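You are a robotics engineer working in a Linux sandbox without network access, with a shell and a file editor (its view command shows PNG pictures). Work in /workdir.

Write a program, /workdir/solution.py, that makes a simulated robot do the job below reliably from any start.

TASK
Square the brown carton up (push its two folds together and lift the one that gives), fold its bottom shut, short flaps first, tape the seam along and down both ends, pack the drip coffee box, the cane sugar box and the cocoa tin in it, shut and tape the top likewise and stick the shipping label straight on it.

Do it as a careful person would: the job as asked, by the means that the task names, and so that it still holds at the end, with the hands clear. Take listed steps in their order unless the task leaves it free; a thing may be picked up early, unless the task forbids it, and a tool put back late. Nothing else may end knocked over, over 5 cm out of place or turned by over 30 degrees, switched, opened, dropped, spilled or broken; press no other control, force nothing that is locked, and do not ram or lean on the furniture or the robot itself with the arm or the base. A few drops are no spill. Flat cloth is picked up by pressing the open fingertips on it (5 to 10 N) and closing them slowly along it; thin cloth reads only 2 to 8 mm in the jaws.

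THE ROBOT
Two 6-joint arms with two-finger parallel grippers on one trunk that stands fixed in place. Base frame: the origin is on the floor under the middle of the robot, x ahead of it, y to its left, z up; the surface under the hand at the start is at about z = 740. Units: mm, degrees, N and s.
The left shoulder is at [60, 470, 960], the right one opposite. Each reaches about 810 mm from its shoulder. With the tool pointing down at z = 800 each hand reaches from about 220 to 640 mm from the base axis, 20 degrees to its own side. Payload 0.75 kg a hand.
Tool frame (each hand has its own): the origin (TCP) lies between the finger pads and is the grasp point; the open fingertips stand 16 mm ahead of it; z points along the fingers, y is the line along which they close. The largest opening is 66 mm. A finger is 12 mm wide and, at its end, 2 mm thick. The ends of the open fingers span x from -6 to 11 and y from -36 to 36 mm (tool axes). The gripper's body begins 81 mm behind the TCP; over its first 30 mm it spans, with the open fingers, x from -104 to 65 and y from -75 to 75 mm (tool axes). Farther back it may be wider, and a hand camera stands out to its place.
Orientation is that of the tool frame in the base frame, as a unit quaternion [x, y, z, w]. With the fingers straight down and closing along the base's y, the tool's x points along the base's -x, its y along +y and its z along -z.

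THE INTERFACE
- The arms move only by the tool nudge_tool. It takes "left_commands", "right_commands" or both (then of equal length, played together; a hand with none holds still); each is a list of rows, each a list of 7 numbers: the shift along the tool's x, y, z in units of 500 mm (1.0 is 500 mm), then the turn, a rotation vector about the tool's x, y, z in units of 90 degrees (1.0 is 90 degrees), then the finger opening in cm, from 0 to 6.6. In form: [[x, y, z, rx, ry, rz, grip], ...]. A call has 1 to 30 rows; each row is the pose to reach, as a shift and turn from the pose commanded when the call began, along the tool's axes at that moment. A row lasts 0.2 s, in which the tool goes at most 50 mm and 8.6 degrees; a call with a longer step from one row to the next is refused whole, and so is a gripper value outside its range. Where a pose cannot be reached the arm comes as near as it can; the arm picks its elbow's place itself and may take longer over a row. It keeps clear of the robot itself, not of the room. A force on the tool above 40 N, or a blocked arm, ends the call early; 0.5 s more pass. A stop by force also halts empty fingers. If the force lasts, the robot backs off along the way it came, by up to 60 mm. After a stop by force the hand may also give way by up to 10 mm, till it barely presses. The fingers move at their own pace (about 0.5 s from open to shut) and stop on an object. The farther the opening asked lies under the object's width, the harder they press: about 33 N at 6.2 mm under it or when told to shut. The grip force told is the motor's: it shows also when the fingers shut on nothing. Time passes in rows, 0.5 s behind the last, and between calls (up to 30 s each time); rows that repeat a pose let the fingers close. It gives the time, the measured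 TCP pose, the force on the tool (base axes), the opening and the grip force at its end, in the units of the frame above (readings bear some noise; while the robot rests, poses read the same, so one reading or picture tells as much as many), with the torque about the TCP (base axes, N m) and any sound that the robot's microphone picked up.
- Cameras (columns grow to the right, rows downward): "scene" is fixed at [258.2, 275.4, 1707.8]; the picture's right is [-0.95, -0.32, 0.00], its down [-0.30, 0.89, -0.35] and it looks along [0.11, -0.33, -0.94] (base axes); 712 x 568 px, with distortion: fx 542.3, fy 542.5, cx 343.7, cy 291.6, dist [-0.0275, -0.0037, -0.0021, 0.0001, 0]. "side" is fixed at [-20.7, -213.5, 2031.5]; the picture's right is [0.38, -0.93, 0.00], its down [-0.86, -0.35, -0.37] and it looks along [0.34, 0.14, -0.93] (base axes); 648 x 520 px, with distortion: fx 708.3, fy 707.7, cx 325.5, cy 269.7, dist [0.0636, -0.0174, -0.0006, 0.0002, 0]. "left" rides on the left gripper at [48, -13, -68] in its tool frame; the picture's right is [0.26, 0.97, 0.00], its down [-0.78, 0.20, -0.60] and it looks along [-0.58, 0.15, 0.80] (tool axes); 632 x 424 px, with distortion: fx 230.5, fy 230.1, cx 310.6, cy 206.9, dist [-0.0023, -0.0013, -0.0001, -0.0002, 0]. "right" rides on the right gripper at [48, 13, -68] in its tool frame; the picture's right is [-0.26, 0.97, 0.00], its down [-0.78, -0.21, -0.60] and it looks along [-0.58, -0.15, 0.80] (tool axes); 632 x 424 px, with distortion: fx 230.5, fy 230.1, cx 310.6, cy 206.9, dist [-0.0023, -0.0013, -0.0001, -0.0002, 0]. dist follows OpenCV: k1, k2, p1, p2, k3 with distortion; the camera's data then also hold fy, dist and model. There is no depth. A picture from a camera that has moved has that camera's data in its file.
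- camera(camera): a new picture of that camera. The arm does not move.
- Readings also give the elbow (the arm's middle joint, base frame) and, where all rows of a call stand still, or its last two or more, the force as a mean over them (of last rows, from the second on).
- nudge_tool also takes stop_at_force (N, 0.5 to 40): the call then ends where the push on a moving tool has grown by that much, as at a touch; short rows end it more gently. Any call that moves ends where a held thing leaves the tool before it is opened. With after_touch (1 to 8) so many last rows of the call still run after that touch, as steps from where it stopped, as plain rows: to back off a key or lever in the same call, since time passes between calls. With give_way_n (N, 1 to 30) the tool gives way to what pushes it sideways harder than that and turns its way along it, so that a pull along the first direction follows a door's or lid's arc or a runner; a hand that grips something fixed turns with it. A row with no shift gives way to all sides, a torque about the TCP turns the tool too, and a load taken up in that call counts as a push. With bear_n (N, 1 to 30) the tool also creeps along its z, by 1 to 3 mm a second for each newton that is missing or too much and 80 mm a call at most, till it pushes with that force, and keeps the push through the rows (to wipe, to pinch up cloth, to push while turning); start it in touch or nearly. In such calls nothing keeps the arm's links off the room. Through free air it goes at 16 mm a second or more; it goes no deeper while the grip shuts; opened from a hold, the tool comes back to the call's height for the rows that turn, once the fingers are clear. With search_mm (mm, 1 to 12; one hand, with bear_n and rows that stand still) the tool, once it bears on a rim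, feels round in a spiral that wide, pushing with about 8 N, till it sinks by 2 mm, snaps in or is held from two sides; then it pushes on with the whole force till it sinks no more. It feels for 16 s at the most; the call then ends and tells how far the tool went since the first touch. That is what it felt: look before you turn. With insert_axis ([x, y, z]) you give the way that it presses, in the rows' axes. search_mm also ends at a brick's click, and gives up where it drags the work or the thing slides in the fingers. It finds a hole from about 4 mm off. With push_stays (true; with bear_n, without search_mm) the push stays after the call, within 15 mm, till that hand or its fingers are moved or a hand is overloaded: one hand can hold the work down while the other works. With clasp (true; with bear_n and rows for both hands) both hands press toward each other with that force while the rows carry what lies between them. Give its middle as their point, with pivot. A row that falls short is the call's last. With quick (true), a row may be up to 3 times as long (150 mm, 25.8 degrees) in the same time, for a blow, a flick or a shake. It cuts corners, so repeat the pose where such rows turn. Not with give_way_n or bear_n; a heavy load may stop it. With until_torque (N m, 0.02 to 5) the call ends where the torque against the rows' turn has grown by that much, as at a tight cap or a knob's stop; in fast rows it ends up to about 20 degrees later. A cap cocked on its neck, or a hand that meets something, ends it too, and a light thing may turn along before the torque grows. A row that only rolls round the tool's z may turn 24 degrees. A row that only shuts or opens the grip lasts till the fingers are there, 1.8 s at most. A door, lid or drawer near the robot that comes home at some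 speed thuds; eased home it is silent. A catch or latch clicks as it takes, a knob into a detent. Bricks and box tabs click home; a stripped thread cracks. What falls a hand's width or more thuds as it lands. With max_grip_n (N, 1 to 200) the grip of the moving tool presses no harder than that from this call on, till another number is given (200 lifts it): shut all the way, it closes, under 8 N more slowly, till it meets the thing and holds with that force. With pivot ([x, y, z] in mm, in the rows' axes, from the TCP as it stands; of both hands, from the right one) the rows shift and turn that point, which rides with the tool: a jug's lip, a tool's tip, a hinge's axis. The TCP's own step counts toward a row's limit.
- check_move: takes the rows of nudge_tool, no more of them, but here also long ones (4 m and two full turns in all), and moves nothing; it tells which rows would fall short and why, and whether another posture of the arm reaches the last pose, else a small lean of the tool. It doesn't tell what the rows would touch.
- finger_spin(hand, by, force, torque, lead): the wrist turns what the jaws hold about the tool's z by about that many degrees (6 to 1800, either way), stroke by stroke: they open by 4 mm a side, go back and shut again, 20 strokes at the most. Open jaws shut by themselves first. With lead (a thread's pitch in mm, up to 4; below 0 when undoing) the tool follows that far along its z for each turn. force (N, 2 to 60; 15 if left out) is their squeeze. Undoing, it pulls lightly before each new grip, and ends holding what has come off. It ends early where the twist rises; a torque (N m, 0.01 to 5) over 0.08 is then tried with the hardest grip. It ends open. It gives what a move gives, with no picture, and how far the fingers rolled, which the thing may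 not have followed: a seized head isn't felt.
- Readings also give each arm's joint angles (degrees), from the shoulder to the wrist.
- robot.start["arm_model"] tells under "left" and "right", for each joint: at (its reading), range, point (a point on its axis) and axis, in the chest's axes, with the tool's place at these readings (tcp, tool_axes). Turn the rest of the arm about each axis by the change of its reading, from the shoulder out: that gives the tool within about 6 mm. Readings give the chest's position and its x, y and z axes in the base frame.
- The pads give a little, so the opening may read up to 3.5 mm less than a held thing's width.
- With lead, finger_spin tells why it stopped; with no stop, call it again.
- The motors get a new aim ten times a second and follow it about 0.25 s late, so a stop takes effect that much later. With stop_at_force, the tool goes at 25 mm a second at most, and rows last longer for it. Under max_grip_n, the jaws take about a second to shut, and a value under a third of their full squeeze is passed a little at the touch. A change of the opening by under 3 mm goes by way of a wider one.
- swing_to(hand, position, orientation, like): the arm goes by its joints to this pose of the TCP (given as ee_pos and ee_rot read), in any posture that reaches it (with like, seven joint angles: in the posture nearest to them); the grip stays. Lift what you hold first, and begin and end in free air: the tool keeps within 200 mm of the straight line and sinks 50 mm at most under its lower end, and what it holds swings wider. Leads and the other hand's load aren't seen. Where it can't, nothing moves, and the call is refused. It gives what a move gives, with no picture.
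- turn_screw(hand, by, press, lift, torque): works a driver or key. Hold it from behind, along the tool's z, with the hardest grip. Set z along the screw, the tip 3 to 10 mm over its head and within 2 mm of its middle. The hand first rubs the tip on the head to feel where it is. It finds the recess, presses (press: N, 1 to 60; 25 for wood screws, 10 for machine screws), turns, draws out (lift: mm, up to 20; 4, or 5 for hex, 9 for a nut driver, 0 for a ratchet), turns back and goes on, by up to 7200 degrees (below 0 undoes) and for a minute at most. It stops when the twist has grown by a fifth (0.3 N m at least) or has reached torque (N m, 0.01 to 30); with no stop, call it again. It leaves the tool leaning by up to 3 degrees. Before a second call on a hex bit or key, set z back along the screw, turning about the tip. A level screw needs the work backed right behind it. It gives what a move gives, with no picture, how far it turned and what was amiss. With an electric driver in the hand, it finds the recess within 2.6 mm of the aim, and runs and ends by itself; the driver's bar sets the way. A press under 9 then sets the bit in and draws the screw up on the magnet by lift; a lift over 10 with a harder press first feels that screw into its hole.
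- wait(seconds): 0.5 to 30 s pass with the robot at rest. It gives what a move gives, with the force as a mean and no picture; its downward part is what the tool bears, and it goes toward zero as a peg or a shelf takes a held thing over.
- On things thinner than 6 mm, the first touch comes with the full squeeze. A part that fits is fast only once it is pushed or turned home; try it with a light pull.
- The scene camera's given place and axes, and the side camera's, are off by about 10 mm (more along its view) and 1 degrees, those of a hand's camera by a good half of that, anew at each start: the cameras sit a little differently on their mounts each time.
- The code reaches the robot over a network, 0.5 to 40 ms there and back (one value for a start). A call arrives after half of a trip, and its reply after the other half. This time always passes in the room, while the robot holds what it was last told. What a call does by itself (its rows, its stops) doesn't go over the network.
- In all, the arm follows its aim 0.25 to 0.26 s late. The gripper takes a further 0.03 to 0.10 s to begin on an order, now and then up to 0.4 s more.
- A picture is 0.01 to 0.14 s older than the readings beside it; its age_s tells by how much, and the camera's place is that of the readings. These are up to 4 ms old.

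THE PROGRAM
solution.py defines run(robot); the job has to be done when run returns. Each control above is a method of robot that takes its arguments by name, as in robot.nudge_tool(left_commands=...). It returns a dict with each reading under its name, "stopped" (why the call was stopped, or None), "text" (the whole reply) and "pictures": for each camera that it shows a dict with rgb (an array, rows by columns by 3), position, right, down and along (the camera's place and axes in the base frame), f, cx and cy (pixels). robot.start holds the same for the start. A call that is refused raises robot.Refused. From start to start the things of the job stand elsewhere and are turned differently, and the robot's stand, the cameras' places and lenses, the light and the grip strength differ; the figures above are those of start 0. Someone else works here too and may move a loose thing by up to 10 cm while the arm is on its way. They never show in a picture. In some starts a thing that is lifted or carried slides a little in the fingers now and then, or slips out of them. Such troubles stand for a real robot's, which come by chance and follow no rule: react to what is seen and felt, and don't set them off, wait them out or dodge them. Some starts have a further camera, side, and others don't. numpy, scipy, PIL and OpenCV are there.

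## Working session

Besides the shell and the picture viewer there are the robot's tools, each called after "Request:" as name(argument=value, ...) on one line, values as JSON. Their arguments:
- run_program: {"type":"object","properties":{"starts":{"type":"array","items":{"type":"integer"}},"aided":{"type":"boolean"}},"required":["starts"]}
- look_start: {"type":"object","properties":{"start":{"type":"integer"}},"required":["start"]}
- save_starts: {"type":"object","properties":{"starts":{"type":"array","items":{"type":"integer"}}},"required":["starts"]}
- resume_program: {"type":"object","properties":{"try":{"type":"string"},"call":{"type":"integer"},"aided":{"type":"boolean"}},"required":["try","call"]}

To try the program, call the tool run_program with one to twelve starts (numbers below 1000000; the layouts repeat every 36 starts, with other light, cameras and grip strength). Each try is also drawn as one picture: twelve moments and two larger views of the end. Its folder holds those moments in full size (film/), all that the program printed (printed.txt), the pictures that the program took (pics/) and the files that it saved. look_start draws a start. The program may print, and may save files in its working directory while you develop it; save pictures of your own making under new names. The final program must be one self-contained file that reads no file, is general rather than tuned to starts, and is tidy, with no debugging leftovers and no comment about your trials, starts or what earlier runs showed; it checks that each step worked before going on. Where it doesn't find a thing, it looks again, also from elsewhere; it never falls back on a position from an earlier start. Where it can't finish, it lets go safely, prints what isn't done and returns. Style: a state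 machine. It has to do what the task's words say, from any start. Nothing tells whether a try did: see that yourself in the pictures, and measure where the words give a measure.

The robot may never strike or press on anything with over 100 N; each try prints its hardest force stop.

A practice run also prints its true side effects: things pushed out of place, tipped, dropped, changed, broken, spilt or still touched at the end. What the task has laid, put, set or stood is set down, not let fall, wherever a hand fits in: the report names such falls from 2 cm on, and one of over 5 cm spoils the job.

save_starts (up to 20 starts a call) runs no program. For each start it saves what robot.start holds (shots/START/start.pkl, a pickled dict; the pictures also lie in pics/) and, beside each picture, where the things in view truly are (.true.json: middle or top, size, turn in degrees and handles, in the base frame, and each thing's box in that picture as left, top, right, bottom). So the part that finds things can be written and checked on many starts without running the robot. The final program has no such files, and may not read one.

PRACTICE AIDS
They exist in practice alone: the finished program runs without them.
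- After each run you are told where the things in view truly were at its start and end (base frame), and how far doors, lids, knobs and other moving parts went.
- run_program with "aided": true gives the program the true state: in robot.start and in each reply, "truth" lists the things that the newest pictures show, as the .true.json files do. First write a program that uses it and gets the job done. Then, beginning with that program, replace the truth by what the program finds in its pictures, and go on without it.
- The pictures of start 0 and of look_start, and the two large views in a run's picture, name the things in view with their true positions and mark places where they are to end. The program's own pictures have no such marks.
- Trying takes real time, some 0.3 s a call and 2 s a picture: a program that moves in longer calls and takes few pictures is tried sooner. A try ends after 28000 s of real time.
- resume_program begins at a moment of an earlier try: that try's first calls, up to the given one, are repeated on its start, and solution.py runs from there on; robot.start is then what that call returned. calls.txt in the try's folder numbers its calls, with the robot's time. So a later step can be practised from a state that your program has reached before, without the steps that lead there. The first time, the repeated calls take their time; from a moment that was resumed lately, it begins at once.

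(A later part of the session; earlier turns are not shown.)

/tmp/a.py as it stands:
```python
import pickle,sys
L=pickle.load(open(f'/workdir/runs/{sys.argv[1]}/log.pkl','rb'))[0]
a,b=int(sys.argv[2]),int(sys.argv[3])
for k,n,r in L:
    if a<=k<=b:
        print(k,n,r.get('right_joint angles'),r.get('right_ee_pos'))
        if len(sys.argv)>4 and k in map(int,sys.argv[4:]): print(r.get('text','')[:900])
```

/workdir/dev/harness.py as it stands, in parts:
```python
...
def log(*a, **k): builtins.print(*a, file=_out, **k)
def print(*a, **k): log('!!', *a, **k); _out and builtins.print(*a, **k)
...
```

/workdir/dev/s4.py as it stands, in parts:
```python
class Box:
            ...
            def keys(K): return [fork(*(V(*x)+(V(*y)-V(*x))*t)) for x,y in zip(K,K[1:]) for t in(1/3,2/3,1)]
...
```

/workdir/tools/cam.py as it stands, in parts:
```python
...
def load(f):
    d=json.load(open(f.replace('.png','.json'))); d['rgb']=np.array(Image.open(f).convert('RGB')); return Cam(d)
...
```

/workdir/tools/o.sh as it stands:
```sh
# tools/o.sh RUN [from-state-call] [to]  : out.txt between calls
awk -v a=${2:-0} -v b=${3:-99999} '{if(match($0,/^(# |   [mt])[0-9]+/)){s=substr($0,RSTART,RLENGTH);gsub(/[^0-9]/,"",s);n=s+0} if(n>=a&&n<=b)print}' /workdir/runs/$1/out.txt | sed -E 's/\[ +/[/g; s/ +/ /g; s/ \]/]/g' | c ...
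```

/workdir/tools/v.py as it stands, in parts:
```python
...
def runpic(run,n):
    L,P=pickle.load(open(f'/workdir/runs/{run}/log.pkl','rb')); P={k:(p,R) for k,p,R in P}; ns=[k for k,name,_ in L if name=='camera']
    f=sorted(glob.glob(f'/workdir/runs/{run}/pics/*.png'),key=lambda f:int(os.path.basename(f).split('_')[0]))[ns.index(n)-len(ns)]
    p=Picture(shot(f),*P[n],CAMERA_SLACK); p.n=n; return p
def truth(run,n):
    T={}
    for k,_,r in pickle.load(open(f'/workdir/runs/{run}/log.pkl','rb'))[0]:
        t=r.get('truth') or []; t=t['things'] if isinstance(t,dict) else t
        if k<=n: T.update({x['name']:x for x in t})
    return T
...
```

```bash
cd /workdir && cat > /tmp/a2.py <<'E'
import pickle,sys
L=pickle.load(open(f'/workdir/runs/{sys.argv[1]}/log.pkl','rb'))[0]
for k,n,r in L:
    if k in map(int,sys.argv[2:]): print(k, r.get('text','').split('right_elbow')[1], r['stopped'], [x for x in r.keys() if not x.startswith(('left','right'))])
E
python3 /tmp/a2.py 077_start201 281; python3 /tmp/a2.py 077_start210 553; python3 /tmp/a2.py 075_start52 588 589 594; python3 /tmp/a2.py 073_start52 603; grep -E '^ *(280|281|282)[ .:]' runs/077_start201/calls.txt | cut -c1-400; grep -E '^ *(552|553|554)[ .:]' runs/077_start210/calls.txt | cut -c1-400; W=150 tools/o.sh 077_start210 528 566
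```

```text
281 : [74.2, -457.0, 1264.3]
right hand out of reach, approached as far as the arm can: row 4 (row 4: the arm can't take that pose from this posture; short by 6.0 mm and 1.0 degrees)
right joints allow a turn about the tool's z of: [250.0, -150.0]
chest position: [-0.1, 0.0, 960.1]
chest axes: [[1.0, 0.0, 0.0002], [0.0, 1.0, 0.0], [-0.0002, 0.0, 1.0]] None ['stopped', 'text', 'time', 'chest position', 'chest axes', 'truth']
553 : [216.4, -477.5, 1223.8]
right hand out of reach, approached as far as the arm can: row 12 (row 12: the arm can't take that pose from this posture; short by 6.0 mm and 4.0 degrees)
right joints allow a turn about the tool's z of: [140.0, -280.0]
chest position: [0.2, 0.1, 960.1]
chest axes: [[1.0, 0.0, 0.0], [0.0, 1.0, 0.0], [0.0, 0.0, 1.0]]
stops so far: 1, the hardest at 40 N None ['stopped', 'text', 'time', 'chest position', 'chest axes', 'stops so far', 'truth']
588 : [342.1, -369.7, 1022.7]
left joints allow a turn about the tool's z of: [0.0, -110.0]
right joints allow a turn about the tool's z of: [290.0, -50.0]
chest position: [0.1, -0.0, 960.1]
chest axes: [[1.0, 0.0, 0.0], [0.0, 1.0, 0.0], [0.0, 0.0, 1.0]] None ['stopped', 'text', 'time', 'chest position', 'chest axes', 'truth']
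589 : [338.0, -360.9, 1030.7]
left joints allow a turn about the tool's z of: [0.0, -120.0]
right joints allow a turn about the tool's z of: [300.0, -50.0]
chest position: [0.1, -0.0, 960.1]
chest axes: [[1.0, 0.0, 0.0], [0.0, 1.0, 0.0], [0.0, 0.0, 1.0]] None ['stopped', 'text', 'time', 'chest position', 'chest axes', 'truth']
594 : [328.7, -419.4, 1095.8]
left joints allow a turn about the tool's z of: [20.0, -170.0]
right joints allow a turn about the tool's z of: [310.0, -30.0]
chest position: [0.1, -0.0, 960.1]
chest axes: [[1.0, 0.0, 0.0], [0.0, 1.0, 0.0], [0.0, 0.0, 1.0]] None ['stopped', 'text', 'time', 'chest position', 'chest axes', 'truth']
603 : [331.5, -427.0, 1092.0]
left joints allow a turn about the tool's z of: [20.0, -160.0]
right joints allow a turn about the tool's z of: [310.0, -30.0]
chest position: [0.0, -0.1, 960.0]
chest axes: [[1.0, 0.0, 0.0], [0.0, 1.0, 0.0], [0.0, 0.0, 1.0]] None ['stopped', 'text', 'time', 'chest position', 'chest axes', 'truth']
280 408.3 s nudge_tool
281 409.8 s nudge_tool
282 412.0 s nudge_tool
552 816.9 s nudge_tool
553 819.8 s nudge_tool
554 820.9 s nudge_tool
 m528 r [331 53 864] e[2 -2 0] F[0 -7 2] g22 
 t528 true 95 12 v 3 psi 41 est 88 12 want 90 12 38 0 4 gap 21.7 off 1 -7
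 m529 r [326 58 864] e[0 -2 0] F[0 -7 2] g22 
 t529 true 102 12 v 2 psi 41 est 95 12 want 96 12 38 0 4 gap 21.7 off 1 -8
 m530 r [312 67 853] e[-10 2 -11] F[0 -6 -3] g22 
 t530 true 120 -1 v -2 psi 43 est 110 1 want 102 12 38 0 4 gap 21.7 off 1 -8
 m531 r [315 78 849] e[-1 0 0] F[0 -10 -2] g22 
 t531 true 124 -7 v 6 psi 28 est 128 -4 want 128 -4 24 0 0 gap 21.8 off 12 -8
 fit [533] q 0.72 [-1.2 -2. 3.1 -1.9]
 m534 r [317 78 850] e[2 1 3] F[0 -10 -2] g22 
 t534 true 125 -7 v 4 psi 28 est 127 -2 want 128 -5 24 0 0 gap 21.8 off 12 -8
 m535 r [318 71 843] e[-1 -1 -1] F[-1 13 -8] g22 D48 
 t535 true 121 -18 v -1 psi 29 est 120 -9 want 120 -8 24 -3 0 gap 22.1 off 12 -8
 m536 r [321 68 848] e[3 -3 0] F[-2 12 -9] g23 D46 
 t536 true 121 -20 v 1 psi 31 est 125 -16 want 120 -5 24 -4 0 gap 22.8 off 12 -8
 m537 r [320 71 850] e[4 -4 2] F[-1 -5 -2] g23 
 t537 true 121 -14 v 1 psi 30 est 118 -8 want 120 -5 24 -4 0 gap 23.3 off 8 -8
 m538 r [319 70 841] e[3 -2 1] F[-2 1 -2] g24 
 t538 true 122 -24 v 2 psi 31 est 119 -14 want 120 -12 24 -4 0 gap 23.6 rip off 10 -8
 m539 r [319 70 835] e[2 -1 3] F[-2 4 0] g24 
 t539 true 119 -30 v 1 psi 31 est 121 -21 want 120 -20 24 -4 0 gap 24.0 off 12 -8
 m540 r [320 71 824] e[3 0 0] F[-3 -6 -2] g24 
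 t540 true 120 -40 v 1 psi 31 est 122 -32 want 120 -29 24 -4 0 gap 24.4 rip off 11 -8
 m541 r [317 70 813] e[1 -1 -1] F[-3 13 -8] g24 D48 
 t541 true 121 -48 v -2 psi 35 est 118 -39 want 120 -38 30 -4 0 gap 24.3 off 10 -8
 m542 r [318 69 808] e[0 0 4] F[-4 2 -2] g24 
 t542 true 120 -53 v -3 psi 36 est 120 -44 want 120 -48 30 -4 0 gap 24.3 off 13 -8
 m543 r [319 68 800] e[1 -1 2] F[-4 -2 -1] g24 
 t543 true 121 -62 v -2 psi 36 est 120 -53 want 120 -54 30 -4 0 gap 24.4 snap rip off 13 -8
 m544 r [320 65 797] e[1 -4 -1] F[-2 11 -7] g25 D45 
 t544 true 122 -68 v -4 psi 43 est 122 -60 want 120 -54 36 -4 0 gap 25.1 off 14 -8
 m545 r [318 66 795] e[-1 -3 -3] F[-2 10 -8] g25 D47 
 t545 true 121 -65 v -4 psi 48 est 118 -57 want 120 -54 42 -4 0 gap 25.1 snap off 14 -8
 m546 r [286 113 802] e[-2 0 2] F[0 -10 -3] g25 
 t546 true 178 -56 v 1 psi 51 est 164 -44 want 160 -44 45 0 0 gap 25.4 off 0 0
 STOP 547 in row 4 (right hand): the force on the tool passed its limit at 40 N (the readings are from
 m547 r [287 91 759] e[-1 0 0] F[0 -6 -3] g23 
!! tape: stopped in row 4 (right hand): the force on the tool passed its limit at 40 N (the readings are from after the stop); the commanded pose is n
 m548 r [283 115 803] e[-5 2 -7] F[1 0 -8] g23 D60 
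 t548 true 180 -56 v 3 psi 50 est 165 -41 want 160 -34 45 0 0 gap 23.1 off 0 0
 m550 r [482 -150 904] e[-1 4 -1] F[-4 -1 -4] g22 
 t550 true -168 49 v 19 psi 117 est -181 48 want -170 60 120 0 0 gap 21.6 off 0 0
 m551 r [527 -448 865] e[1 2 2] F[4 -1 -6] g22 
 m552 r [466 -269 903] e[-3 4 -1] F[1 0 -2] g22 
 SHORT 553 right arm can: row 12 (row 12: the arm can't take that pose from this posture; short by 6.0 mm and 4.0 degrees)
 m554 r [507 -467 792] e[-29 22 50] F[-4 1 -2] g22 D61 
 m555 r [511 -467 795] e[-26 22 52] F[-2 1 1] g46 D60 
 m556 r [432 -465 914] e[-105 25 42] F[4 -1 -1] g46 D123 
 m557 l [439 38 950] e[1 1 -2] F[0 0 -3] g0 
# 561 check_gun t=833 real=1406
 m563 r [441 -445 1010] e[-1 -1 -2] F[0 0 2] g66 
 find [565] red q 0.94 [500.1 -507.2 65.8] 0.0s
 = pose hub up [500.1 -507.2] 66 true [498.0, -518.0, 769.0] 66.0 0
 enter 565 right room 14 option [0] [-10 25 99 0 56 -75]
```

```bash
cd /workdir && python3 /tmp/a2.py 077_start210 547; cat > /tmp/a3.py <<'E'
exec(open('/workdir/tools/v.py').read())
run=sys.argv[1]
for n in map(int,sys.argv[2:]):
    T=truth(run,n)
    for k,v in T.items(): print(n,k,{a:b for a,b in v.items() if a not in('name','box')})
E
python3 /tmp/a3.py 077_start210 546 | cut -c1-330; ls runs/077_start210/film; ls runs/077_start210 | grep see_05 | tr '\n' ' '; tail -15 runs/077_start210/printed.txt | cut -c1-200
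```

```text
547 : [75.4, -191.3, 1087.9]
right joints allow a turn about the tool's z of: [280.0, -60.0]
chest position: [0.2, 0.1, 960.1]
chest axes: [[1.0, 0.0, 0.0], [0.0, 1.0, 0.0], [0.0, 0.0, 1.0]]
stops so far: 1, the hardest at 40 N
stopped in row 4 (right hand): the force on the tool passed its limit at 40 N (the readings are from after the stop); the commanded pose is now the measured one stopped in row 4 (right hand): the force on the tool passed its limit at 40 N (the readings are from after the stop); the commanded pose is now the measured one ['stopped', 'text', 'time', 'chest position', 'chest axes', 'stops so far', 'stopped in row 4 (right hand)', 'truth']
546 brown carton {'centre': [448.0, 23.0, 792.0], 'size': [210.0, 101.0, 4.0], 'yaw': -54.0, 'tilt': 90, 'foot_top_z': [742.0, 843.0]}
546 drip coffee box {'centre': [361.0, 12.0, 768.0], 'size': [105.0, 52.0, 42.0], 'yaw': -54.0, 'tilt': 0, 'foot_top_z': [747.0, 789.0]}
546 brown carton inside {'top': [385.0, -22.0, 748.0], 'size': [198.0, 138.0], 'yaw': -54.0}
546 cane sugar box {'centre': [358.0, 12.0, 804.0], 'size': [108.0, 42.0, 30.0], 'yaw': -54.0, 'tilt': 0, 'foot_top_z': [789.0, 819.0]}
546 cocoa tin {'centre': [416.0, -67.0, 767.0], 'size': [54.0, 54.0, 40.0], 'yaw': -28.0, 'tilt': 0, 'foot_top_z': [747.0, 787.0]}
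546 shipping label {'centre': [630.0, 129.0, 815.0], 'size': [64.0, 100.0, 0.0], 'yaw': -81.0, 'tilt': 0, 'foot_top_z': [814.0, 816.0]}
546 brown carton left bottom flap {'centre': [345.0, 34.0, 745.0], 'handles': [[343.0, -4.0, 745.0]], 'moves': 'turns', 'axis': [-0.81, -0.58, 0.0], 'pivot': [323.0, 65.0, 746.0], 'now': 89.7, 'shut_open': [90.0, 0.0]}
546 brown carton front bottom flap {'centre': [416.0, 1.0, 742.0], 'handles': [[373.0, 11.0, 742.0]], 'moves': 'turns', 'axis': [-0.58, 0.81, 0.0], 'pivot': [448.0, 23.0, 742.0], 'now': 90.0, 'shut_open': [90.0, 0.0]}
546 brown carton left wall {'centre': [323.0, 65.0, 792.0], 'moves': 'turns', 'axis': [0.0, 0.0, -1.0], 'pivot': [263.0, 20.0, 792.0], 'now': 89.7, 'shut_open': [90.0, 0.0]}
546 brown carton left top flap {'centre': [345.0, 34.0, 839.0], 'handles': [[363.0, 10.0, 839.0]], 'moves': 'turns', 'axis': [0.81, 0.58, 0.0], 'pivot': [323.0, 65.0, 839.0], 'now': 89.7, 'shut_open': [90.0, 0.0]}
546 brown carton front top flap {'centre': [417.0, 1.0, 843.0], 'handles': [[392.0, -16.0, 843.0]], 'moves': 'turns', 'axis': [0.58, -0.81, 0.0], 'pivot': [448.0, 23.0, 843.0], 'now': 89.9, 'shut_open': [90.0, 0.0]}
546 brown carton back bottom flap {'centre': [354.0, -45.0, 742.0], 'handles': [[398.0, -55.0, 742.0]], 'moves': 'turns', 'axis': [0.58, -0.81, 0.0], 'pivot': [323.0, -67.0, 742.0], 'now': 90.0, 'shut_open': [90.0, 0.0]}
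546 brown carton back wall {'centre': [323.0, -67.0, 792.0], 'moves': 'turns', 'axis': [0.0, 0.0, -1.0], 'pivot': [385.0, -151.0, 792.0], 'now': 90.3, 'shut_open': [90.0, 0.0]}
546 brown carton right bottom flap {'centre': [425.0, -78.0, 745.0], 'handles': [[427.0, -40.0, 745.0]], 'moves': 'turns', 'axis': [0.81, 0.58, 0.0], 'pivot': [447.0, -109.0, 746.0], 'now': 89.7, 'shut_open': [90.0, 0.0]}
546 brown carton back top flap {'centre': [354.0, -44.0, 843.0], 'handles': [[378.0, -27.0, 843.0]], 'moves': 'turns', 'axis': [-0.58, 0.81, 0.0], 'pivot': [323.0, -67.0, 843.0], 'now': 90.0, 'shut_open': [90.0, 0.0]}
546 red tape gun {'centre': [254.0, 165.0, 930.0], 'size': [307.0, 125.0, 58.0], 'yaw': -55.0, 'tilt': 91, 'foot_top_z': [771.0, 1089.0], 'handles': [[212.0, 224.0, 992.0]]}
546 label feeder {'centre': [663.0, 135.0, 777.0], 'size': [120.0, 118.0, 75.0], 'yaw': -81.0, 'tilt': 0, 'foot_top_z': [740.0, 815.0]}
546 leaflet {'centre': [863.0, -155.0, 873.0], 'size': [420.0, 193.0, 265.0], 'yaw': -91.0, 'tilt': 0, 'foot_top_z': [740.0, 1005.0]}
546 scrap tray {'centre': [473.0, 555.0, 754.0], 'size': [150.0, 120.0, 28.0], 'yaw': -90.0, 'tilt': 0, 'foot_top_z': [740.0, 768.0]}
546 filter bell {'centre': [483.0, 770.0, 822.0], 'size': [58.0, 58.0, 104.0], 'yaw': -90.0, 'tilt': 0, 'foot_top_z': [770.0, 874.0]}
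546 spent cartridge {'centre': [483.0, 770.0, 817.0], 'size': [46.0, 46.0, 94.0], 'yaw': -90.0, 'tilt': 0, 'foot_top_z': [770.0, 864.0]}
546 brown carton right wall {'centre': [447.0, -109.0, 792.0], 'moves': 'turns', 'axis': [0.0, 0.0, -1.0], 'pivot': [507.0, -63.0, 792.0], 'now': 89.7, 'shut_open': [90.0, 0.0]}
546 brown carton right top flap {'centre': [425.0, -78.0, 839.0], 'handles': [[408.0, -54.0, 839.0]], 'moves': 'turns', 'axis': [-0.81, -0.58, 0.0], 'pivot': [447.0, -109.0, 839.0], 'now': 89.7, 'shut_open': [90.0, 0.0]}
00_0s.png
01_47s.png
02_78s.png
03_130s.png
04_192s.png
05_244s.png
06_391s.png
07_489s.png
08_581s.png
09_708s.png
10_828s.png
11_979s.png
see_0510.jpg see_0533.jpg see_0565.jpg see_0578.jpg see_0582.jpg see_0585.jpg see_0595.jpg tape: stopped in row 4 (right hand): the force on the tool passed its limit at 40 N (the readings are from after the stop); the commanded pose is now the measured one
```

```bash
cd /workdir && python3 /tmp/a3.py 077_start201 293 297 298 299 300 301 302 303 | grep 'tape gun' | cut -c1-250; python3 /tmp/a.py 077_start201 296 303; grep -l 'pose hub down\|pose on edge' runs/0[67]*/out.txt; grep -c '= pose' runs/07[0-7]*/out.txt | awk -F: '$2>2'; W=150 tools/o.sh 077_start210 561 580;  python3 /tmp/a3.py 077_start210 569 570 571 572 573 574 575| grep 'tape gun' | cut -c1-250
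```

```text
293 red tape gun {'centre': [386.0, -459.0, 769.0], 'size': [307.0, 125.0, 58.0], 'yaw': 8.0, 'tilt': 0, 'foot_top_z': [740.0, 798.0], 'handles': [[296.0, -490.0, 769.0]]}
297 red tape gun {'centre': [386.0, -460.0, 769.0], 'size': [307.0, 125.0, 58.0], 'yaw': 9.0, 'tilt': 0, 'foot_top_z': [740.0, 798.0], 'handles': [[297.0, -492.0, 769.0]]}
298 red tape gun {'centre': [495.0, -467.0, 1020.0], 'size': [307.0, 125.0, 58.0], 'yaw': 15.0, 'tilt': 52, 'foot_top_z': [880.0, 1159.0], 'handles': [[445.0, -499.0, 1094.0]]}
299 red tape gun {'centre': [395.0, -488.0, 1018.0], 'size': [307.0, 125.0, 58.0], 'yaw': 154.0, 'tilt': 51, 'foot_top_z': [880.0, 1157.0], 'handles': [[455.0, -498.0, 1091.0]]}
300 red tape gun {'centre': [298.0, -498.0, 876.0], 'size': [307.0, 125.0, 58.0], 'yaw': 174.0, 'tilt': 55, 'foot_top_z': [734.0, 1019.0], 'handles': [[353.0, -487.0, 953.0]]}
301 red tape gun {'centre': [256.0, -497.0, 780.0], 'size': [307.0, 125.0, 58.0], 'yaw': 176.0, 'tilt': 22, 'foot_top_z': [695.0, 865.0], 'handles': [[344.0, -486.0, 815.0]]}
302 red tape gun {'centre': [222.0, -497.0, 767.0], 'size': [307.0, 125.0, 58.0], 'yaw': 177.0, 'tilt': 29, 'foot_top_z': [665.0, 869.0], 'handles': [[304.0, -484.0, 813.0]]}
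303 red tape gun {'centre': [222.0, -497.0, 767.0], 'size': [307.0, 125.0, 58.0], 'yaw': 177.0, 'tilt': 29, 'foot_top_z': [665.0, 869.0], 'handles': [[304.0, -484.0, 813.0]]}
296 nudge_tool [-2.9, 15.3, 0.0, 140.3, -2.4, 24.0, 165.1] [321.4, -486.8, 760.5]
297 nudge_tool [-2.9, 15.4, 0.0, 140.3, -2.4, 23.9, 165.1] [320.9, -486.8, 759.9]
298 nudge_tool [-3.2, 5.6, 0.0, 81.7, -2.3, 93.2, 158.4] [445.4, -500.2, 1067.8]
299 nudge_tool [-3.0, 7.2, 0.0, 80.0, -2.2, 93.1, 19.8] [454.5, -498.3, 1065.4]
300 nudge_tool [-1.4, -23.4, 0.0, 144.8, -4.4, 29.5, 1.4] [348.9, -484.7, 928.8]
301 nudge_tool [-2.2, 8.9, 0.0, 144.6, -2.5, 18.5, -1.5] [326.8, -482.9, 780.9]
302 nudge_tool [-2.4, 10.8, 0.0, 145.0, -2.2, 18.8, -1.7] [316.4, -483.0, 770.8]
303 nudge_tool [-2.4, -12.3, 0.0, 138.9, -2.2, 48.4, -2.2] [312.2, -486.1, 888.2]
runs/067_start20/out.txt
runs/067_start23/out.txt
runs/067_start26/out.txt
runs/068_start20/out.txt
runs/068_start23/out.txt
runs/068_start26/out.txt
runs/070_start21/out.txt
runs/070_start32/out.txt
runs/072_start46/out.txt
runs/073_start53/out.txt
runs/073_start58/out.txt
runs/077_start201/out.txt
runs/070_start21/out.txt:4
runs/070_start31/out.txt:4
runs/070_start32/out.txt:7
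runs/070_start34/out.txt:3
runs/070_start38/out.txt:3
runs/072_start44/out.txt:4
runs/072_start46/out.txt:6
runs/073_start42/out.txt:4
runs/073_start53/out.txt:4
runs/073_start58/out.txt:5
runs/073_start80/out.txt:4
runs/075_start61/out.txt:3
runs/075_start69/out.txt:4
runs/076_start152/out.txt:4
runs/076_start153/out.txt:3
runs/076_start157/out.txt:4
runs/077_start210/out.txt:3
runs/077_start211/out.txt:4
# 561 check_gun t=833 real=1406
 m563 r [441 -445 1010] e[-1 -1 -2] F[0 0 2] g66 
 find [565] red q 0.94 [500.1 -507.2 65.8] 0.0s
 = pose hub up [500.1 -507.2] 66 true [498.0, -518.0, 769.0] 66.0 0
 enter 565 right room 14 option [0] [-10 25 99 0 56 -75]
 m568 r [482 -546 753] e[0 0 0] F[1 0 1] g50 
 m569 r [482 -546 753] e[-1 0 0] F[-1 1 4] g22 
 m572 r [456 -522 755] e[-2 -1 0] F[-4 0 1] g22 
 m573 r [458 -521 755] e[-1 0 0] F[-4 0 1] g50 
 m574 r [458 -522 876] e[0 -1 1] F[0 -1 -3] g50 
# 574 check_gun t=860 real=1445
 m576 r [439 -451 1011] e[-2 0 -1] F[4 0 2] g66 
 find [578] red q 0.96 [494.9 -504.4 21.1] 0.0s
 = pose hub up [494.9 -504.4] 21 true [489.0, -513.0, 769.0] 20.0 0
# 578 check_tape t=864 real=1450
 m580 l [285 106 1084] e[-1 -1 0] F[-3 4 -2] g66 
 find [582, 585] card q 0.98 [382. -17.5 -54.1 0.4 90. 90. 90. 85.8] 0.1s
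 = carton [382. -17.5 -53.9] flaps [90 90 90 86] err [-3.1 4.4] 0.5 z 792 
 = tape 21 23 27 54 50 52 52 51 51 50 49 51 38 35 31
569 red tape gun {'centre': [520.0, -425.0, 769.0], 'size': [307.0, 125.0, 58.0], 'yaw': 65.0, 'tilt': 0, 'foot_top_z': [740.0, 798.0], 'handles': [[496.0, -517.0, 769.0]]}
570 red tape gun {'centre': [533.0, -459.0, 930.0], 'size': [307.0, 125.0, 58.0], 'yaw': 50.0, 'tilt': 79, 'foot_top_z': [774.0, 1086.0], 'handles': [[535.0, -483.0, 1022.0]]}
571 red tape gun {'centre': [521.0, -489.0, 861.0], 'size': [307.0, 125.0, 58.0], 'yaw': 18.0, 'tilt': 44, 'foot_top_z': [731.0, 991.0], 'handles': [[463.0, -526.0, 926.0]]}
572 red tape gun {'centre': [570.0, -464.0, 770.0], 'size': [307.0, 125.0, 58.0], 'yaw': 21.0, 'tilt': 1, 'foot_top_z': [739.0, 800.0], 'handles': [[489.0, -513.0, 771.0]]}
573 red tape gun {'centre': [570.0, -464.0, 769.0], 'size': [307.0, 125.0, 58.0], 'yaw': 20.0, 'tilt': 0, 'foot_top_z': [740.0, 798.0], 'handles': [[489.0, -513.0, 769.0]]}
574 red tape gun {'centre': [570.0, -464.0, 769.0], 'size': [307.0, 125.0, 58.0], 'yaw': 20.0, 'tilt': 0, 'foot_top_z': [740.0, 798.0], 'handles': [[489.0, -513.0, 769.0]]}
575 red tape gun {'centre': [570.0, -464.0, 769.0], 'size': [307.0, 125.0, 58.0], 'yaw': 20.0, 'tilt': 0, 'foot_top_z': [740.0, 798.0], 'handles': [[489.0, -513.0, 769.0]]}
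```

```bash
cd /workdir && cat > /tmp/a4.py <<'E'
import pickle,glob,re
for f in sorted(glob.glob('/workdir/runs/06[78]_*/out.txt')+glob.glob('/workdir/runs/07*/out.txt')):
    t=open(f).read()
    ms=list(re.finditer(r'= pose (hub up|hub down).*\n\s*enter (\d+) right',t))
    if not ms: continue
    try: L=pickle.load(open(f.replace('out.txt','log.pkl'),'rb'))[0]
    except Exception as e: print(f,e); continue
    for m in ms:
        n=int(m[2]); out=[]; F=0
        for k,name,r in L:
            if n<k<=n+12 and name=='nudge_tool':
                T=r.get('truth') or []; T=T['things'] if isinstance(T,dict) else T
                g=[x for x in T if 'gun' in x['name']]
                F=max(F,r['right_gripper_force'])
                if g: out.append('%d/%d'%(g[0]['tilt'],g[0]['yaw']))
        nxt=re.search(r'= pose (hub up|hub down|on edge)|!! .*',t[m.end():])
        print(f.split('/')[-2],n,m[1],F,' '.join(out),'->',nxt and nxt[0][:50])
E
python3 /tmp/a4.py
```

```text
067_start21 79 hub up 33.5 0/69 0/67 75/61 60/-6 0/-4 0/-4 0/-4 0/-4 -> = pose hub up
067_start23 114 hub down 32.5 90/72 90/71 90/71 90/71 -> !! check_gun: the gun's handle is not in the finge
068_start20 143 hub up 20.2 0/48 0/46 83/35 33/17 1/20 0/20 0/20 0/20 -> = pose hub up
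068_start23 143 hub down 33.1 0/66 0/68 86/97 108/29 174/29 176/29 176/29 176/29 -> = pose hub down
068_start23 158 hub down 33.2 176/29 176/28 108/44 110/-170 28/28 6/29 0/29 0/29 -> = pose hub up
068_start26 158 hub up 0  -> !! check_gun: the right arm has no room for this
068_start26 162 hub up 0  -> !! check_gun: the right arm has no room for this
068_start26 166 hub up 0  -> !! check_gun: the right arm has no room for this
068_start26 170 hub up 0  -> !! check_gun: the right arm has no room for this
070_start21 530 hub up 33.1 0/66 0/65 81/57 57/-5 1/-4 0/-4 0/-4 0/-4 -> = pose hub up
070_start31 278 hub up 33.1 0/15 0/15 75/-1 33/-14 1/-14 0/-14 0/-14 -> = pose hub up
070_start31 557 hub up 33.1 0/15 0/15 73/-2 32/-15 1/-14 0/-14 0/-14 -> = pose hub up
070_start32 638 hub up 0  -> !! check_gun: the right arm has no room for this
070_start32 642 hub up 0  -> !! check_gun: the right arm has no room for this
070_start32 646 hub up 0 0/97 -> !! check_gun: the right arm has no room for this
070_start32 650 hub up 0 0/97 -> !! check_gun: the right arm has no room for this
072_start44 280 hub up 22.4 0/22 0/22 84/10 33/-7 1/-7 0/-7 0/-7 -> = pose hub up
072_start44 539 hub up 22.0 0/22 0/22 85/7 33/-7 1/-7 0/-7 0/-7 -> = pose hub up
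072_start46 528 hub up 25.2 0/21 0/20 77/13 25/9 1/9 0/9 0/9 0/9 -> = pose hub up
073_start53 491 hub down 33.1 176/114 176/114 107/118 80/35 5/35 4/35 0/36 0/36 0/36 -> = pose hub up
073_start58 286 hub up 33.4 0/63 0/62 73/59 53/9 1/12 0/12 0/12 0/12 -> = pose hub up
073_start58 550 hub up 33.4 0/60 0/59 72/43 43/11 0/12 0/12 0/12 0/12 -> = pose hub up
073_start80 299 hub up 33.1 0/22 0/22 80/7 32/-7 1/-7 0/-7 0/-7 -> = pose hub up
073_start80 557 hub up 32.9 0/22 0/22 77/6 33/-7 1/-7 0/-7 0/-7 -> = pose hub up
075_start69 322 hub up 20.4 0/25 0/23 83/14 37/-9 1/-4 0/-3 0/-3 -> = pose hub up
075_start69 583 hub up 20.6 0/25 0/23 83/16 36/-8 2/-4 0/-4 0/-4 -> = pose hub up
076_start152 300 hub up 23.2 0/22 0/22 82/9 33/-7 2/-7 0/-7 0/-7 -> = pose hub up
076_start152 561 hub up 23.2 0/22 0/22 83/7 33/-7 1/-7 0/-7 0/-7 -> = pose hub up
076_start157 493 hub up 22.1 0/96 0/95 79/80 74/2 0/3 0/3 0/3 0/3 -> = pose hub up
077_start201 293 hub down 33.8 0/8 0/9 52/15 51/154 55/174 22/176 29/177 -> !! check_gun: the tape gun was not found
077_start210 565 hub up 25.1 0/66 0/65 79/50 44/18 1/21 0/20 0/20 0/20 -> = pose hub up
077_start211 287 hub up 22.7 0/15 0/15 79/-2 32/-14 0/-14 0/-14 0/-14 -> = pose hub up
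077_start211 547 hub up 22.3 0/14 0/14 77/-2 32/-15 0/-14 0/-14 0/-14 -> = pose hub up
```

```bash
cd /workdir && cat src/d_shapes.py | sed -n 60,143p; grep -n "def find" -A42 src/c_vision.py; python3 - <<'E'
exec(open('/workdir/tools/v.py').read())
p=runpic('077_start201',293); cv2.imwrite('/workdir/view/m.png',cv2.resize(np.clip(p.rgb-4,0,255).astype('u1')[...,::-1],None,fx=1.4,fy=1.4))
E
```

```text
    co, si = cos_sin(x[3])
    ring = [(u * (105 + 3.5 * si) + 150 * co * up, (4 + 153 * si) * up) for u in (-1, 1) for up in (0, 1)]
    return [Frame(*x[:3], TABLE).place(np.array([(u, v, z) for u, z in ring for v in (-125, 125)]))]


TUBE = Shape("card", lying_tube, vec(100, 100, 60, 30), 180)


def standing_carton(on_flaps):
    """The standing carton. Unknowns: place, heading, skew, and how far each upper flap leans in (short ones at -u
    and +u, long ones at -v and +v); standing on its flaps, how far those lean in."""
    unit_flap = cuboid((-1, 1), (0, FLAP), (-1.75, 1.75))
    body = cuboid((-OUTER_LENGTH, OUTER_LENGTH), (-OUTER_WIDTH, OUTER_WIDTH), (-48.4 if on_flaps else -52.5, 48.4))
    creases = [(-X, HALF_LENGTH, SHORT_CREASE, 72), (X, HALF_LENGTH, SHORT_CREASE, 72),
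               (-Y, HALF_WIDTH, LONG_CREASE, 102), (Y, HALF_WIDTH, LONG_CREASE, 102)]

    def hulls(x):
        parts = [body]
        for k, angle in enumerate(x[4:]):
            out, distance, height, half = creases[k % 4]
            up, (co, si) = (Z if k < 4 else -Z), cos_sin(angle)
            axes = np.array([half * (LEVEL - abs(out)), up * co - out * si, out * co + up * si])
            parts.append(out * distance + up * height + unit_flap @ axes)
        frame = Frame(*x[:3], ON_FLAPS if on_flaps else ON_BOTTOM)
        frame.v = toward(x[2] + 90 + x[3])
        return [frame.place(part) for part in parts]

    return Shape("card", hulls, np.r_[100, 100, 60, 4, [25] * 4, [2] * 4 * on_flaps], 180)


def good_shape(name, size):
    length, width, height = size
    if name != TIN:
        hull = cuboid((-length / 2, length / 2), (-width / 2, width / 2), (0, height))
    elif length == width:
        hull = cylinder(0, 0, width / 2, (0, height))
    else:
        hull = cylinder(0, height / 2, height / 2, (-width / 2, width / 2))[:, [0, 2, 1]]
    return rigid(GOODS[name].colour, [hull], TABLE, 1 if length == width else 180)


# Where the tape is to lie, from the middle of the carton's top: up the +u end, along the seam and down the other end.
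TAPE_SPOTS = np.array([(OUTER_LENGTH, 0, z) for z in (-40, -25, -12)] + [(u, 0, 0) for u in np.linspace(95, -95, 9)]
                      + [(-OUTER_LENGTH, 0, z) for z in (-12, -25, -40)])
TAPE_CONTRAST = 0.075


def tape_contrast(picture, top, nudge):
    """How much each of the tape's spots differs from the card to both sides of it; -1 where it is not in view."""
    normals = np.where(TAPE_SPOTS[:, 2:] < 0, np.sign(TAPE_SPOTS[:, :1]) * top.u, Z)
    rays = picture.p - top.place(TAPE_SPOTS)
    seen = (rays * normals).sum(1) > 0.22 * np.linalg.norm(rays, axis=1)
    card = picture.mask("card")
    colours = []
    for v in (-46, -11, 11, 46):
        points = top.place(TAPE_SPOTS + v * Y)
        colours.append(np.log(read_off(picture.rgb, picture.project(points, nudge)[None])[0] + 1))
        seen &= picture.sample(card if abs(v) > 20 else picture.value > 40, points, nudge)
    change = (colours[1] + colours[2] - colours[0] - colours[3]) / 2
    return np.where(seen, np.linalg.norm(change - 0.6 * change.mean(1, keepdims=True), axis=1), -1)


def on_feeder(x, picture):
    """Whether the dark top of the feeder shows on three sides of a label."""
    around = np.vstack([cuboid(range(-10, 71, 20), (-45, 45), (0,)), cuboid((70,), (-20, 0, 20), (0,))])
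    ahead = Frame(x[0], x[1], wrap(x[2], 180), LABEL_HEIGHT)
    return picture.sample(picture.value < .75 * picture.grey, ahead.place(around)).mean() > .8


def held_gun(hand, grip, spread):
    """The gun's handle and hub in the hand. Unknowns: how far the gun has slid along and across the fingers, and how
    far it has turned about their closing line and about the tool's axis."""
    def hulls(x):
        p, R = shifted_grip(grip, x)
        return [hand.p + (part - p) @ R @ hand.R.T for part in GUN_RED]

    return Shape("red", hulls, spread, 360)


def shifted_grip(grip, x):
    p, R = grip
    return p + R @ vec(x[0], 0, x[1]), R @ turn(vec(0, x[2], x[3]))


202:def find(shape, expected, pictures, within, check=None):
203-    """The best sighting of a shape within some distance of where it is expected: there, or at a patch of its colour."""
204-    def guesses():
205-        yield expected
206-        hulls, picture = shape.hulls(expected), pictures[0]
207-        middle = hulls[0].mean(0)
208-        for blob in picture.blobs(shape.colour)[:12]:
209-            shift = (picture.on_plane((blob.min(0) + blob.max(0)) / 2, middle[2]) - middle)[:2]
210-            guess = np.r_[expected[:2] + shift, expected[2:]]
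211-            main, whole = map(cv2.contourArea, picture.silhouette([hulls[0] + vec(*shift, 0),
212-                                                                   np.vstack(hulls) + vec(*shift, 0)]))
213-            if norm(shift) < within + 60 and .15 * main < cv2.contourArea(blob) < 2.2 * whole:
214-                for extra in range(0, shape.period, 45):
215-                    yield guess + extra * np.eye(len(guess))[2]
216-
217-    best = Sighting(shape, expected, 0, None)
218-    for guess in guesses():
219-        sighting = fit(shape, guess, pictures)
220-        if (sighting.quality > best.quality and norm(sighting.x[:2] - expected[:2]) < within
221-                and (check is None or check(sighting.x, pictures[0]))):
222-            best = sighting
223-        if best.quality > 0.88:
224-            break
225-    best.x[2] = expected[2] + wrap(best.x[2] - expected[2], shape.period)
226-    return best
227-
228-
```

View /workdir/view/m.png

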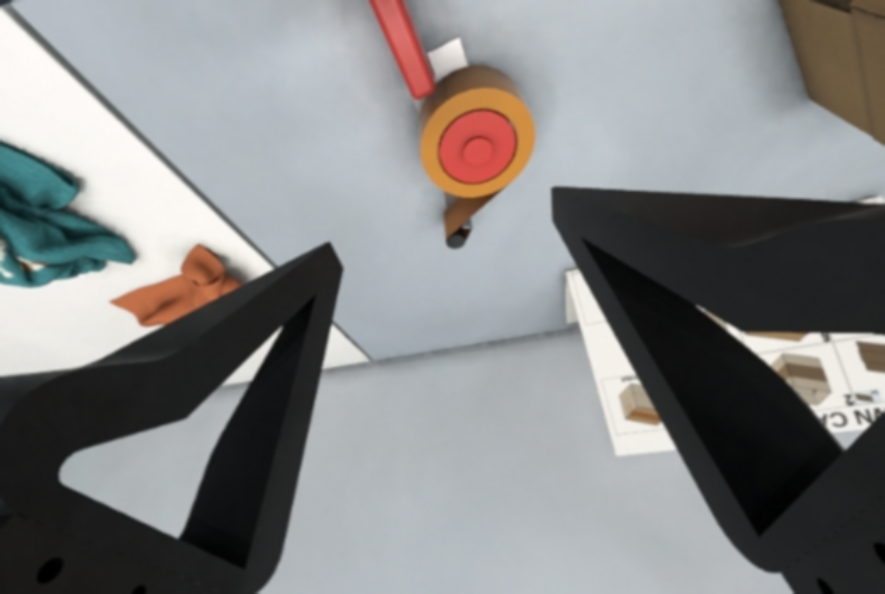

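```bash
cd /workdir && sed -n 1,58p src/d_shapes.py; cat src/e_eyes.py; sed -n 120,200p src/c_vision.py
```

```text
# ------------------------------------------------------------------------------------------------ shapes

# The carton: half its length and width to the middle of the walls and to their outside; from its middle to the
# creases of the short and the long flaps; a flap's length; the height of its middle on its flaps and on its bottom.
HALF_LENGTH, HALF_WIDTH, OUTER_LENGTH, OUTER_WIDTH = 106.8, 76.7, 108.5, 78.5
SHORT_CREASE, LONG_CREASE, FLAP = 46.5, 50.3, 76.5
ON_FLAPS, ON_BOTTOM = TABLE + 126.5, TABLE + 52.5
LABEL_HEIGHT = TABLE + 75

Good = namedtuple("Good", "colour size")
COFFEE, SUGAR, TIN = "drip coffee box", "cane sugar box", "cocoa tin"
GOODS = {COFFEE: Good("teal", (105, 52, 42)), SUGAR: Good("yellow", (108, 42, 30)), TIN: Good("red", (54, 54, 40))}


def cuboid(*ranges):
    return np.array(list(itertools.product(*ranges)), float)


def cylinder(x, y, radius, heights):
    return np.array([(x + radius * c, y + radius * s, z) for c, s in map(cos_sin, range(0, 360, 18)) for z in heights])


def rigid(colour, parts, z, period):
    return Shape(colour, lambda x: [Frame(*x, z).place(part) for part in parts], vec(100, 100, 60), period)


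FLAT_CARTON = rigid("card", [
    cuboid((-181, 181), (-50, 50), (.5, 10)),
    cuboid((-177, -33), (-123, 123), (5, 10)), cuboid((-27, 177), (-126.5, 126.5), (8, 12)),
    cuboid((-177, 27), (-126.5, 126.5), (0, 4)), cuboid((33, 177), (-123, 123), (2, 6))], TABLE, 180)
LABEL = [cuboid((-50, 50), (-32, 32), (0,))]

# The tape gun, from its roller: x runs from the handle to the roller, z along the roller.
GUN_HANDLE = vec(-230.5, 33.2, 0)
GUN_RED = [cuboid((-64.5, 64.5), (-10.3, 10.3), (-14, 14)) + GUN_HANDLE, cylinder(-106, 60, 38, (25.3,))]
GUN_ROLL = cylinder(-106, 60, 54, (-25, 25))
GUN_HEIGHT = TABLE + 29
LYING_GUN = rigid("red", [part - GUN_HANDLE for part in GUN_RED], GUN_HEIGHT, 360)


def gun_pose(roll, incline, height, colour, part, least):
    """The handle of a gun that has come to rest in some way, and a check that another part shows its colour."""
    def posed(colour, part):
        return rigid(colour, [(part - GUN_HANDLE) @ (turn(-incline * Y) @ turn(roll * X)).T], TABLE + height, 360)

    def check(x, picture):
        outline = picture.silhouette(posed(colour, part).hulls(x))
        return (picture.filled(outline) & picture.mask(colour)).sum() > least * cv2.contourArea(outline[0])

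    return posed("red", GUN_RED[0]), check


GUN_POSES = {"hub up": gun_pose(0, 0, 29, "red", GUN_RED[1], 0.75),
             "on edge": gun_pose(-90, 21.5, 33, "card", GUN_ROLL, 0.33),
             "hub down": gun_pose(180, 5, 21, "card", GUN_ROLL, 0.12)}


def lying_tube(x):
# ----------------------------------------------------------------------------------------------- looking

# A view: the hand's heading from the arm's own plane, its pitch and its roll.
VIEWS = [(0, 72, 0), (28, 55, 0), (-28, 58, 0), (0, 90, 0), (35, 80, 0), (-15, 42, 0)]
SEAM_VIEWS = [((0, 58, 0), (55, 58, 0)), ((-22, 45, 0), (72, 48, 0)), ((22, 68, 0), (40, 42, 0))]   # left, right
CALIBRATION_VIEWS = [(0, 75, 0), (35, 45, 55), (-35, 50, -60), (10, 90, -140), (25, 75, 110), (0, 55, 150),
                     (20, 35, -90), (60, 50, 0), (-20, 60, 70), (45, 70, -30), (-45, 80, 0)]

# The edges of an open finger in the hand camera's view: where each begins, its way, and the steps along it.
FINGER_EDGES = [((-0.9, 32.5, 15.7), (-.36, .1, -1), range(3, 56, 4)), ((-0.9, 32.5, 15.7), (1, 0, 0), range(3, 8)),
                ((8.6, 34.8, 15.7), (.21, .42, -1), range(3, 43, 3))]


def camera_mount(picture, tool, brightest):
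    """How a hand's camera sits on its mount, from where it shows the fingers: they are dark in every picture."""
    triples = np.array([[np.add(start, np.multiply(way, step)), np.add(start, np.multiply(way, step + 1)), (3, 38, 0)]
                        for start, way, steps in FINGER_EDGES for step in steps])
    points, ahead, within = (tool.p + np.vstack([triples, triples * (1, -1, 1)]) @ tool.R.T).transpose(1, 0, 2)
    prior = np.diag(MOUNT_SPREAD ** -2)

    def settle(nudge):
        for reach in (32, 24, 16, 12, 8, 4, 3, 3):
            pixels = picture.project(points, nudge)
            normals = (picture.project(ahead, nudge) - pixels)[:, ::-1] * (1, -1)
            outward = np.sign(((pixels - picture.project(within, nudge)) * normals).sum(1))
            normals *= (outward / np.hypot(*normals.T))[:, None]
            offsets = np.arange(-reach, reach, 0.25)
            profile = read_off(brightest, pixels[:, None] + normals[:, None] * offsets[:, None])
            rise = (profile[:, 6:] - profile[:, :-6]) * (profile[:, :-6] < 100)
            error, found = offsets[rise.argmax(1) + 3], rise.max(1) > 10
            jacobian = np.array([((picture.project(points, nudge + step) - pixels) * normals).sum(1) / 0.1
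                                 for step in 0.1 * np.eye(6)]).T
            weighted = jacobian.T * found / ((reach / 5) ** 2 + error ** 2)
            nudge = nudge + np.linalg.solve(weighted @ jacobian + prior, weighted @ error - prior @ nudge)
        return (found / (1 + error ** 4)).mean(), nudge

    starts = (np.r_[tool.R @ shift, NONE] for shift in cuboid(*[(0, -8, 8)] * 3))
    agreement, nudge = max(map(settle, starts), key=lambda result: result[0])
    if agreement < 0.7:
        raise Setback("the fingers were not made out")
    return (nudge.reshape(2, 3) @ tool.R).ravel()


class Eyes:
    """Takes pictures, calibrates the arms by them and finds things."""

    def __init__(self, hands):
        self.hands = hands
        self.slack = LOOSE_CAMERA_SLACK
        self.cells = cuboid(range(200, 700, 10), range(0, 500, 10), (TABLE,))
        self.bare = np.zeros(len(self.cells), bool)

    def shoot(self, camera):
        shot = self.hands.robot.camera(camera=camera)["pictures"][camera]
        left, _, right = np.linalg.svd(np.column_stack([shot["right"], shot["down"], shot["along"]]))
        return shot, vec(*shot["position"]), left @ right

    def overview(self, camera="scene"):
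        return Picture(*self.shoot(camera), LOOSE_CAMERA_SLACK)

    def snap(self, arm):
        """A picture from a hand's camera, where it now is; it also adds to the map of the bare table."""
        self.hands.wait(0.5)
        shot, p, R = self.shoot(arm.name)
        picture = Picture(shot, *self.hands.corrected(arm, p, R), self.slack)
        picture.remounted(self.hands.where(arm).R, arm.mount)
        if self.slack is CAMERA_SLACK:
            self.bare |= picture.sample(picture.plain & (picture.strength < .08), self.cells)
        return picture

    def viewpoint(self, arm, target, distance, view):
        """A posture from which the camera sees the target clear of the fingers, as near to the view as may be."""
        swing, pitch, roll = view
        for lower, farther in itertools.product((0, 12, 24, 36), (1, .85, 1.2)):
            R = pitched(heading_of(target - arm.shoulder) + swing * arm.sign, pitch - lower, roll * arm.sign)
            camera = target - R @ unit(vec(-.26, -.06 * arm.sign, .96)) * distance * farther
            pose = Pose(camera - R @ vec(48, 13 * arm.sign, -68), R, OPEN, NONE)
            for q in sorted(arm.postures(pose), key=lambda q: abs(q[3])):
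                if ((q > LOWEST + 8).all() and (q < HIGHEST - 8).all() and abs(q[0] - 20) < 70 and abs(q[3]) < 125
                        and arm.spare_reach(pose) > 12 and self.hands.clearance(arm, q) > 35):
                    return q
        return None

    def look(self, arm, target, distance, view):
        q = self.viewpoint(arm, target, distance, view)
        if q is None:
            return None
        if abs(q - arm.q).max() > 0.5:
            self.hands.travel(arm, q)
        if arm.goal.grip < OPEN:
            self.hands.grip(arm, OPEN)
        return self.snap(arm)

    def locate(self, what, seek, target, distance, arms, enough=0.8):
        """Look from view after view till seek(pictures) gives a good sighting. The first views aim at the target,
        later ones at what was glimpsed or around it, and the fixed cameras help with where to aim."""
        best = Sighting(None, None, 0, None)
        for k, view in enumerate(VIEWS):
            if k == 2 and best.quality < 0.4:
                fixed = [name for name in self.hands.robot.start["pictures"] if name not in ("left", "right")]
                glimpses = [seek([self.overview(name)]) for name in fixed]
                best = best_of([best, *(glimpse._replace(quality=min(glimpse.quality, .45)) for glimpse in glimpses)])
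            aim = vec(*best.x[:2], target[2]) if best.quality > 0.3 else target + (k > 1) * 110 * toward(90 * k)
            pictures = [picture for arm in arms if (picture := self.look(arm, aim, distance, view))]
            if pictures:
                best = best_of([best, seek(pictures)])
            if best.quality > max(enough - 0.06 * k, 0.55):
                return best
        raise Setback(f"the {what} was not found")

    def calibrate(self, flat):
        """Find both cameras' mounts from the fingers, then the joints' offsets from many views of the flat carton."""
        hands, pictures, effects, mounts = self.hands, [], [], []
        for index, arm in enumerate(hands.arms):
            own = []
            for view in CALIBRATION_VIEWS:
                picture = self.look(arm, vec(*flat[:2], TABLE), 360, view)
                if picture and fit(FLAT_CARTON, flat, [picture]).quality > 0.35:
                    _, R, axes, points = arm.chain(arm.q)
                    joints = np.vstack([np.radians(np.cross(axes, picture.p - points)).T, axes.T])
                    effects.append(np.kron(np.eye(2)[index], np.hstack([joints, np.kron(np.eye(2), R)])))
                    own.append((picture, hands.where(arm)))
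                if len(own) == 6:
                    break
            hands.rest(arm)
            if len(own) < 4:
                raise Setback("the flat carton was seen too seldom")
            mounts.append(camera_mount(*own[0], np.max([picture.value for picture, _ in own], axis=0)))
            pictures += [picture.remounted(tool.R, mounts[-1]) for picture, tool in own]
        effect, spread = np.vstack(effects), np.diag(np.tile(ARM_SPREAD, 2) ** 2)
        slack = np.tile(CAMERA_SLACK, len(pictures))
        covariance = effect @ spread @ effect.T + np.diag(slack ** 2)
        sighting = fit(FLAT_CARTON, flat, pictures, covariance)
        errors = spread @ effect.T @ np.linalg.solve(covariance, sighting.nudges.ravel())
        unexplained = (sighting.nudges.ravel() - effect @ errors) / slack
        if sighting.quality < 0.3 or unexplained.std() > 1.3:
            raise Setback("the views of the flat carton disagree")
        for arm, mount, error in zip(hands.arms, mounts, errors.reshape(2, 12)):
            arm.zero, arm.mount, arm.q = error[:6], mount + error[6:], arm.q + error[:6]
            arm.goal = arm.pose_at(arm.q, arm.goal.grip)
        self.slack = CAMERA_SLACK
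        return sighting


    best, first = np.full(len(points), np.inf), 0
    ends, normals = np.zeros((len(points), 2), int), np.zeros((len(points), 2))
    for corners in corner_sets:
        ring = cv2.convexHull(corners.astype("f4"), returnPoints=False)[:, 0]
        pairs = np.column_stack([ring, np.roll(ring, -1)])
        sides = corners[pairs[:, 1]] - corners[ring]
        outward = sides[:, ::-1] * (1, -1) / np.maximum(np.hypot(*sides.T), 1e-6)[:, None]
        distances = points @ outward.T - (corners[ring] * outward).sum(1)
        side, distance = distances.argmax(1), distances.max(1)
        nearer = distance < best
        best[nearer] = distance[nearer]
        ends[nearer], normals[nearer] = first + pairs[side[nearer]], outward[side[nearer]]
        first += len(corners)
    return best, ends, normals


def blobs_on(picture, shape, x):
    """The patches of the shape's colour that touch its silhouette; of a convex shape only those mostly within it."""
    hulls = shape.hulls(x)
    expected = picture.filled(picture.silhouette(hulls))
    return [blob for blob in picture.blobs(shape.colour)
            if (picture.filled([blob]) & expected).sum() > (.3 if len(hulls) == 1 else .1) * cv2.contourArea(blob)]


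def fit(shape, guess, pictures, camera_covariance=None):
    """Adjust a shape's unknowns, and slightly the cameras' poses, till its outline lies on the patches' edges."""
    count, n = len(pictures), len(guess)
    sizes = [len(hull) for hull in shape.hulls(guess)]
    if camera_covariance is None:
        camera_covariance = np.diag(np.concatenate([picture.slack for picture in pictures]) ** 2)
    prior = np.diag(np.r_[shape.spread ** -2.0, np.zeros(6 * count)])
    prior[n:, n:] = np.linalg.inv(camera_covariance)
    start = np.r_[guess, np.zeros(6 * count)]
    state, evidence = start.copy(), {}
    for sweep, scale in enumerate((20, 20, 14, 10, 7, 5, 4, 3, 2, 1.5, 1.2, 1, 1, 1)):
        corners = np.vstack(shape.hulls(state[:n]))
        varied = [np.vstack(shape.hulls(state[:n] + step)) for step in 0.1 * np.eye(n)]
        normal, gradient, agreeing = prior.copy(), prior @ (state - start), []
        for k, picture in enumerate(pictures):
            if sweep in (0, 5) and (blobs := blobs_on(picture, shape, state[:n])):
                evidence[k] = picture.edges(blobs, shape.colour, len(sizes) == 1)
            if k not in evidence or len(evidence[k][0]) < 10:
                agreeing.append(0)
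                continue
            points, own = evidence[k]
            columns = np.r_[:n, n + 6 * k:n + 6 * k + 6]
            nudge = state[columns[n:]]
            pixels = picture.project(corners, nudge)
            slopes = (np.array([picture.project(c, nudge) for c in varied]
                               + [picture.project(corners, nudge + step) for step in 0.1 * np.eye(6)]) - pixels) / 0.1
            error, ends, normals = edge_distance(points, np.split(pixels, np.cumsum(sizes)[:-1]))
            sides = pixels[ends[:, 1]] - pixels[ends[:, 0]]
            t = np.clip(((points - pixels[ends[:, 0]]) * sides).sum(1) / ((sides ** 2).sum(1) + 1e-9), 0, 1)[:, None]
            jacobian = -((slopes[:, ends[:, 0]] * (1 - t) + slopes[:, ends[:, 1]] * t) * normals).sum(2).T
            counts = own | (error > -max(1.5, scale / 3))
            weights = counts / (scale ** 2 + error ** 2) / 2
            normal[np.ix_(columns, columns)] += jacobian.T @ (jacobian * weights[:, None])
            gradient[columns] += jacobian.T @ (error * weights)
            agreeing.append((abs(error) < 2).sum() / max(counts.sum(), 20))
        state -= np.linalg.solve(normal, gradient)
    nudges = state[n:].reshape(count, 6)
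    quality = min(min(agreement, coverage(picture, shape, state[:n], nudge))
                  for picture, nudge, agreement in zip(pictures, nudges, agreeing))
    return Sighting(shape, state[:n], quality, nudges)


def best_of(sightings):
    return max(sightings, key=lambda sighting: sighting.quality)


def coverage(picture, shape, x, nudge):
    """The share of a silhouette that has the shape's colour; what is dark or coloured otherwise may hide some."""
    polygons = picture.silhouette(shape.hulls(x), nudge)
    expected, blobs = picture.filled(polygons), blobs_on(picture, shape, x)
    if len(polygons) == 1 and blobs:
        blobs = [cv2.convexHull(np.vstack(blobs))[:, 0]]
    seen = picture.filled(blobs)
    whole = max(expected.sum(), cv2.contourArea(polygons[0]), 1)
    shown = (expected & seen).sum()
    return min(shown / max((expected & (seen | picture.plain)).sum(), 1), 1.6 * shown / whole)
```

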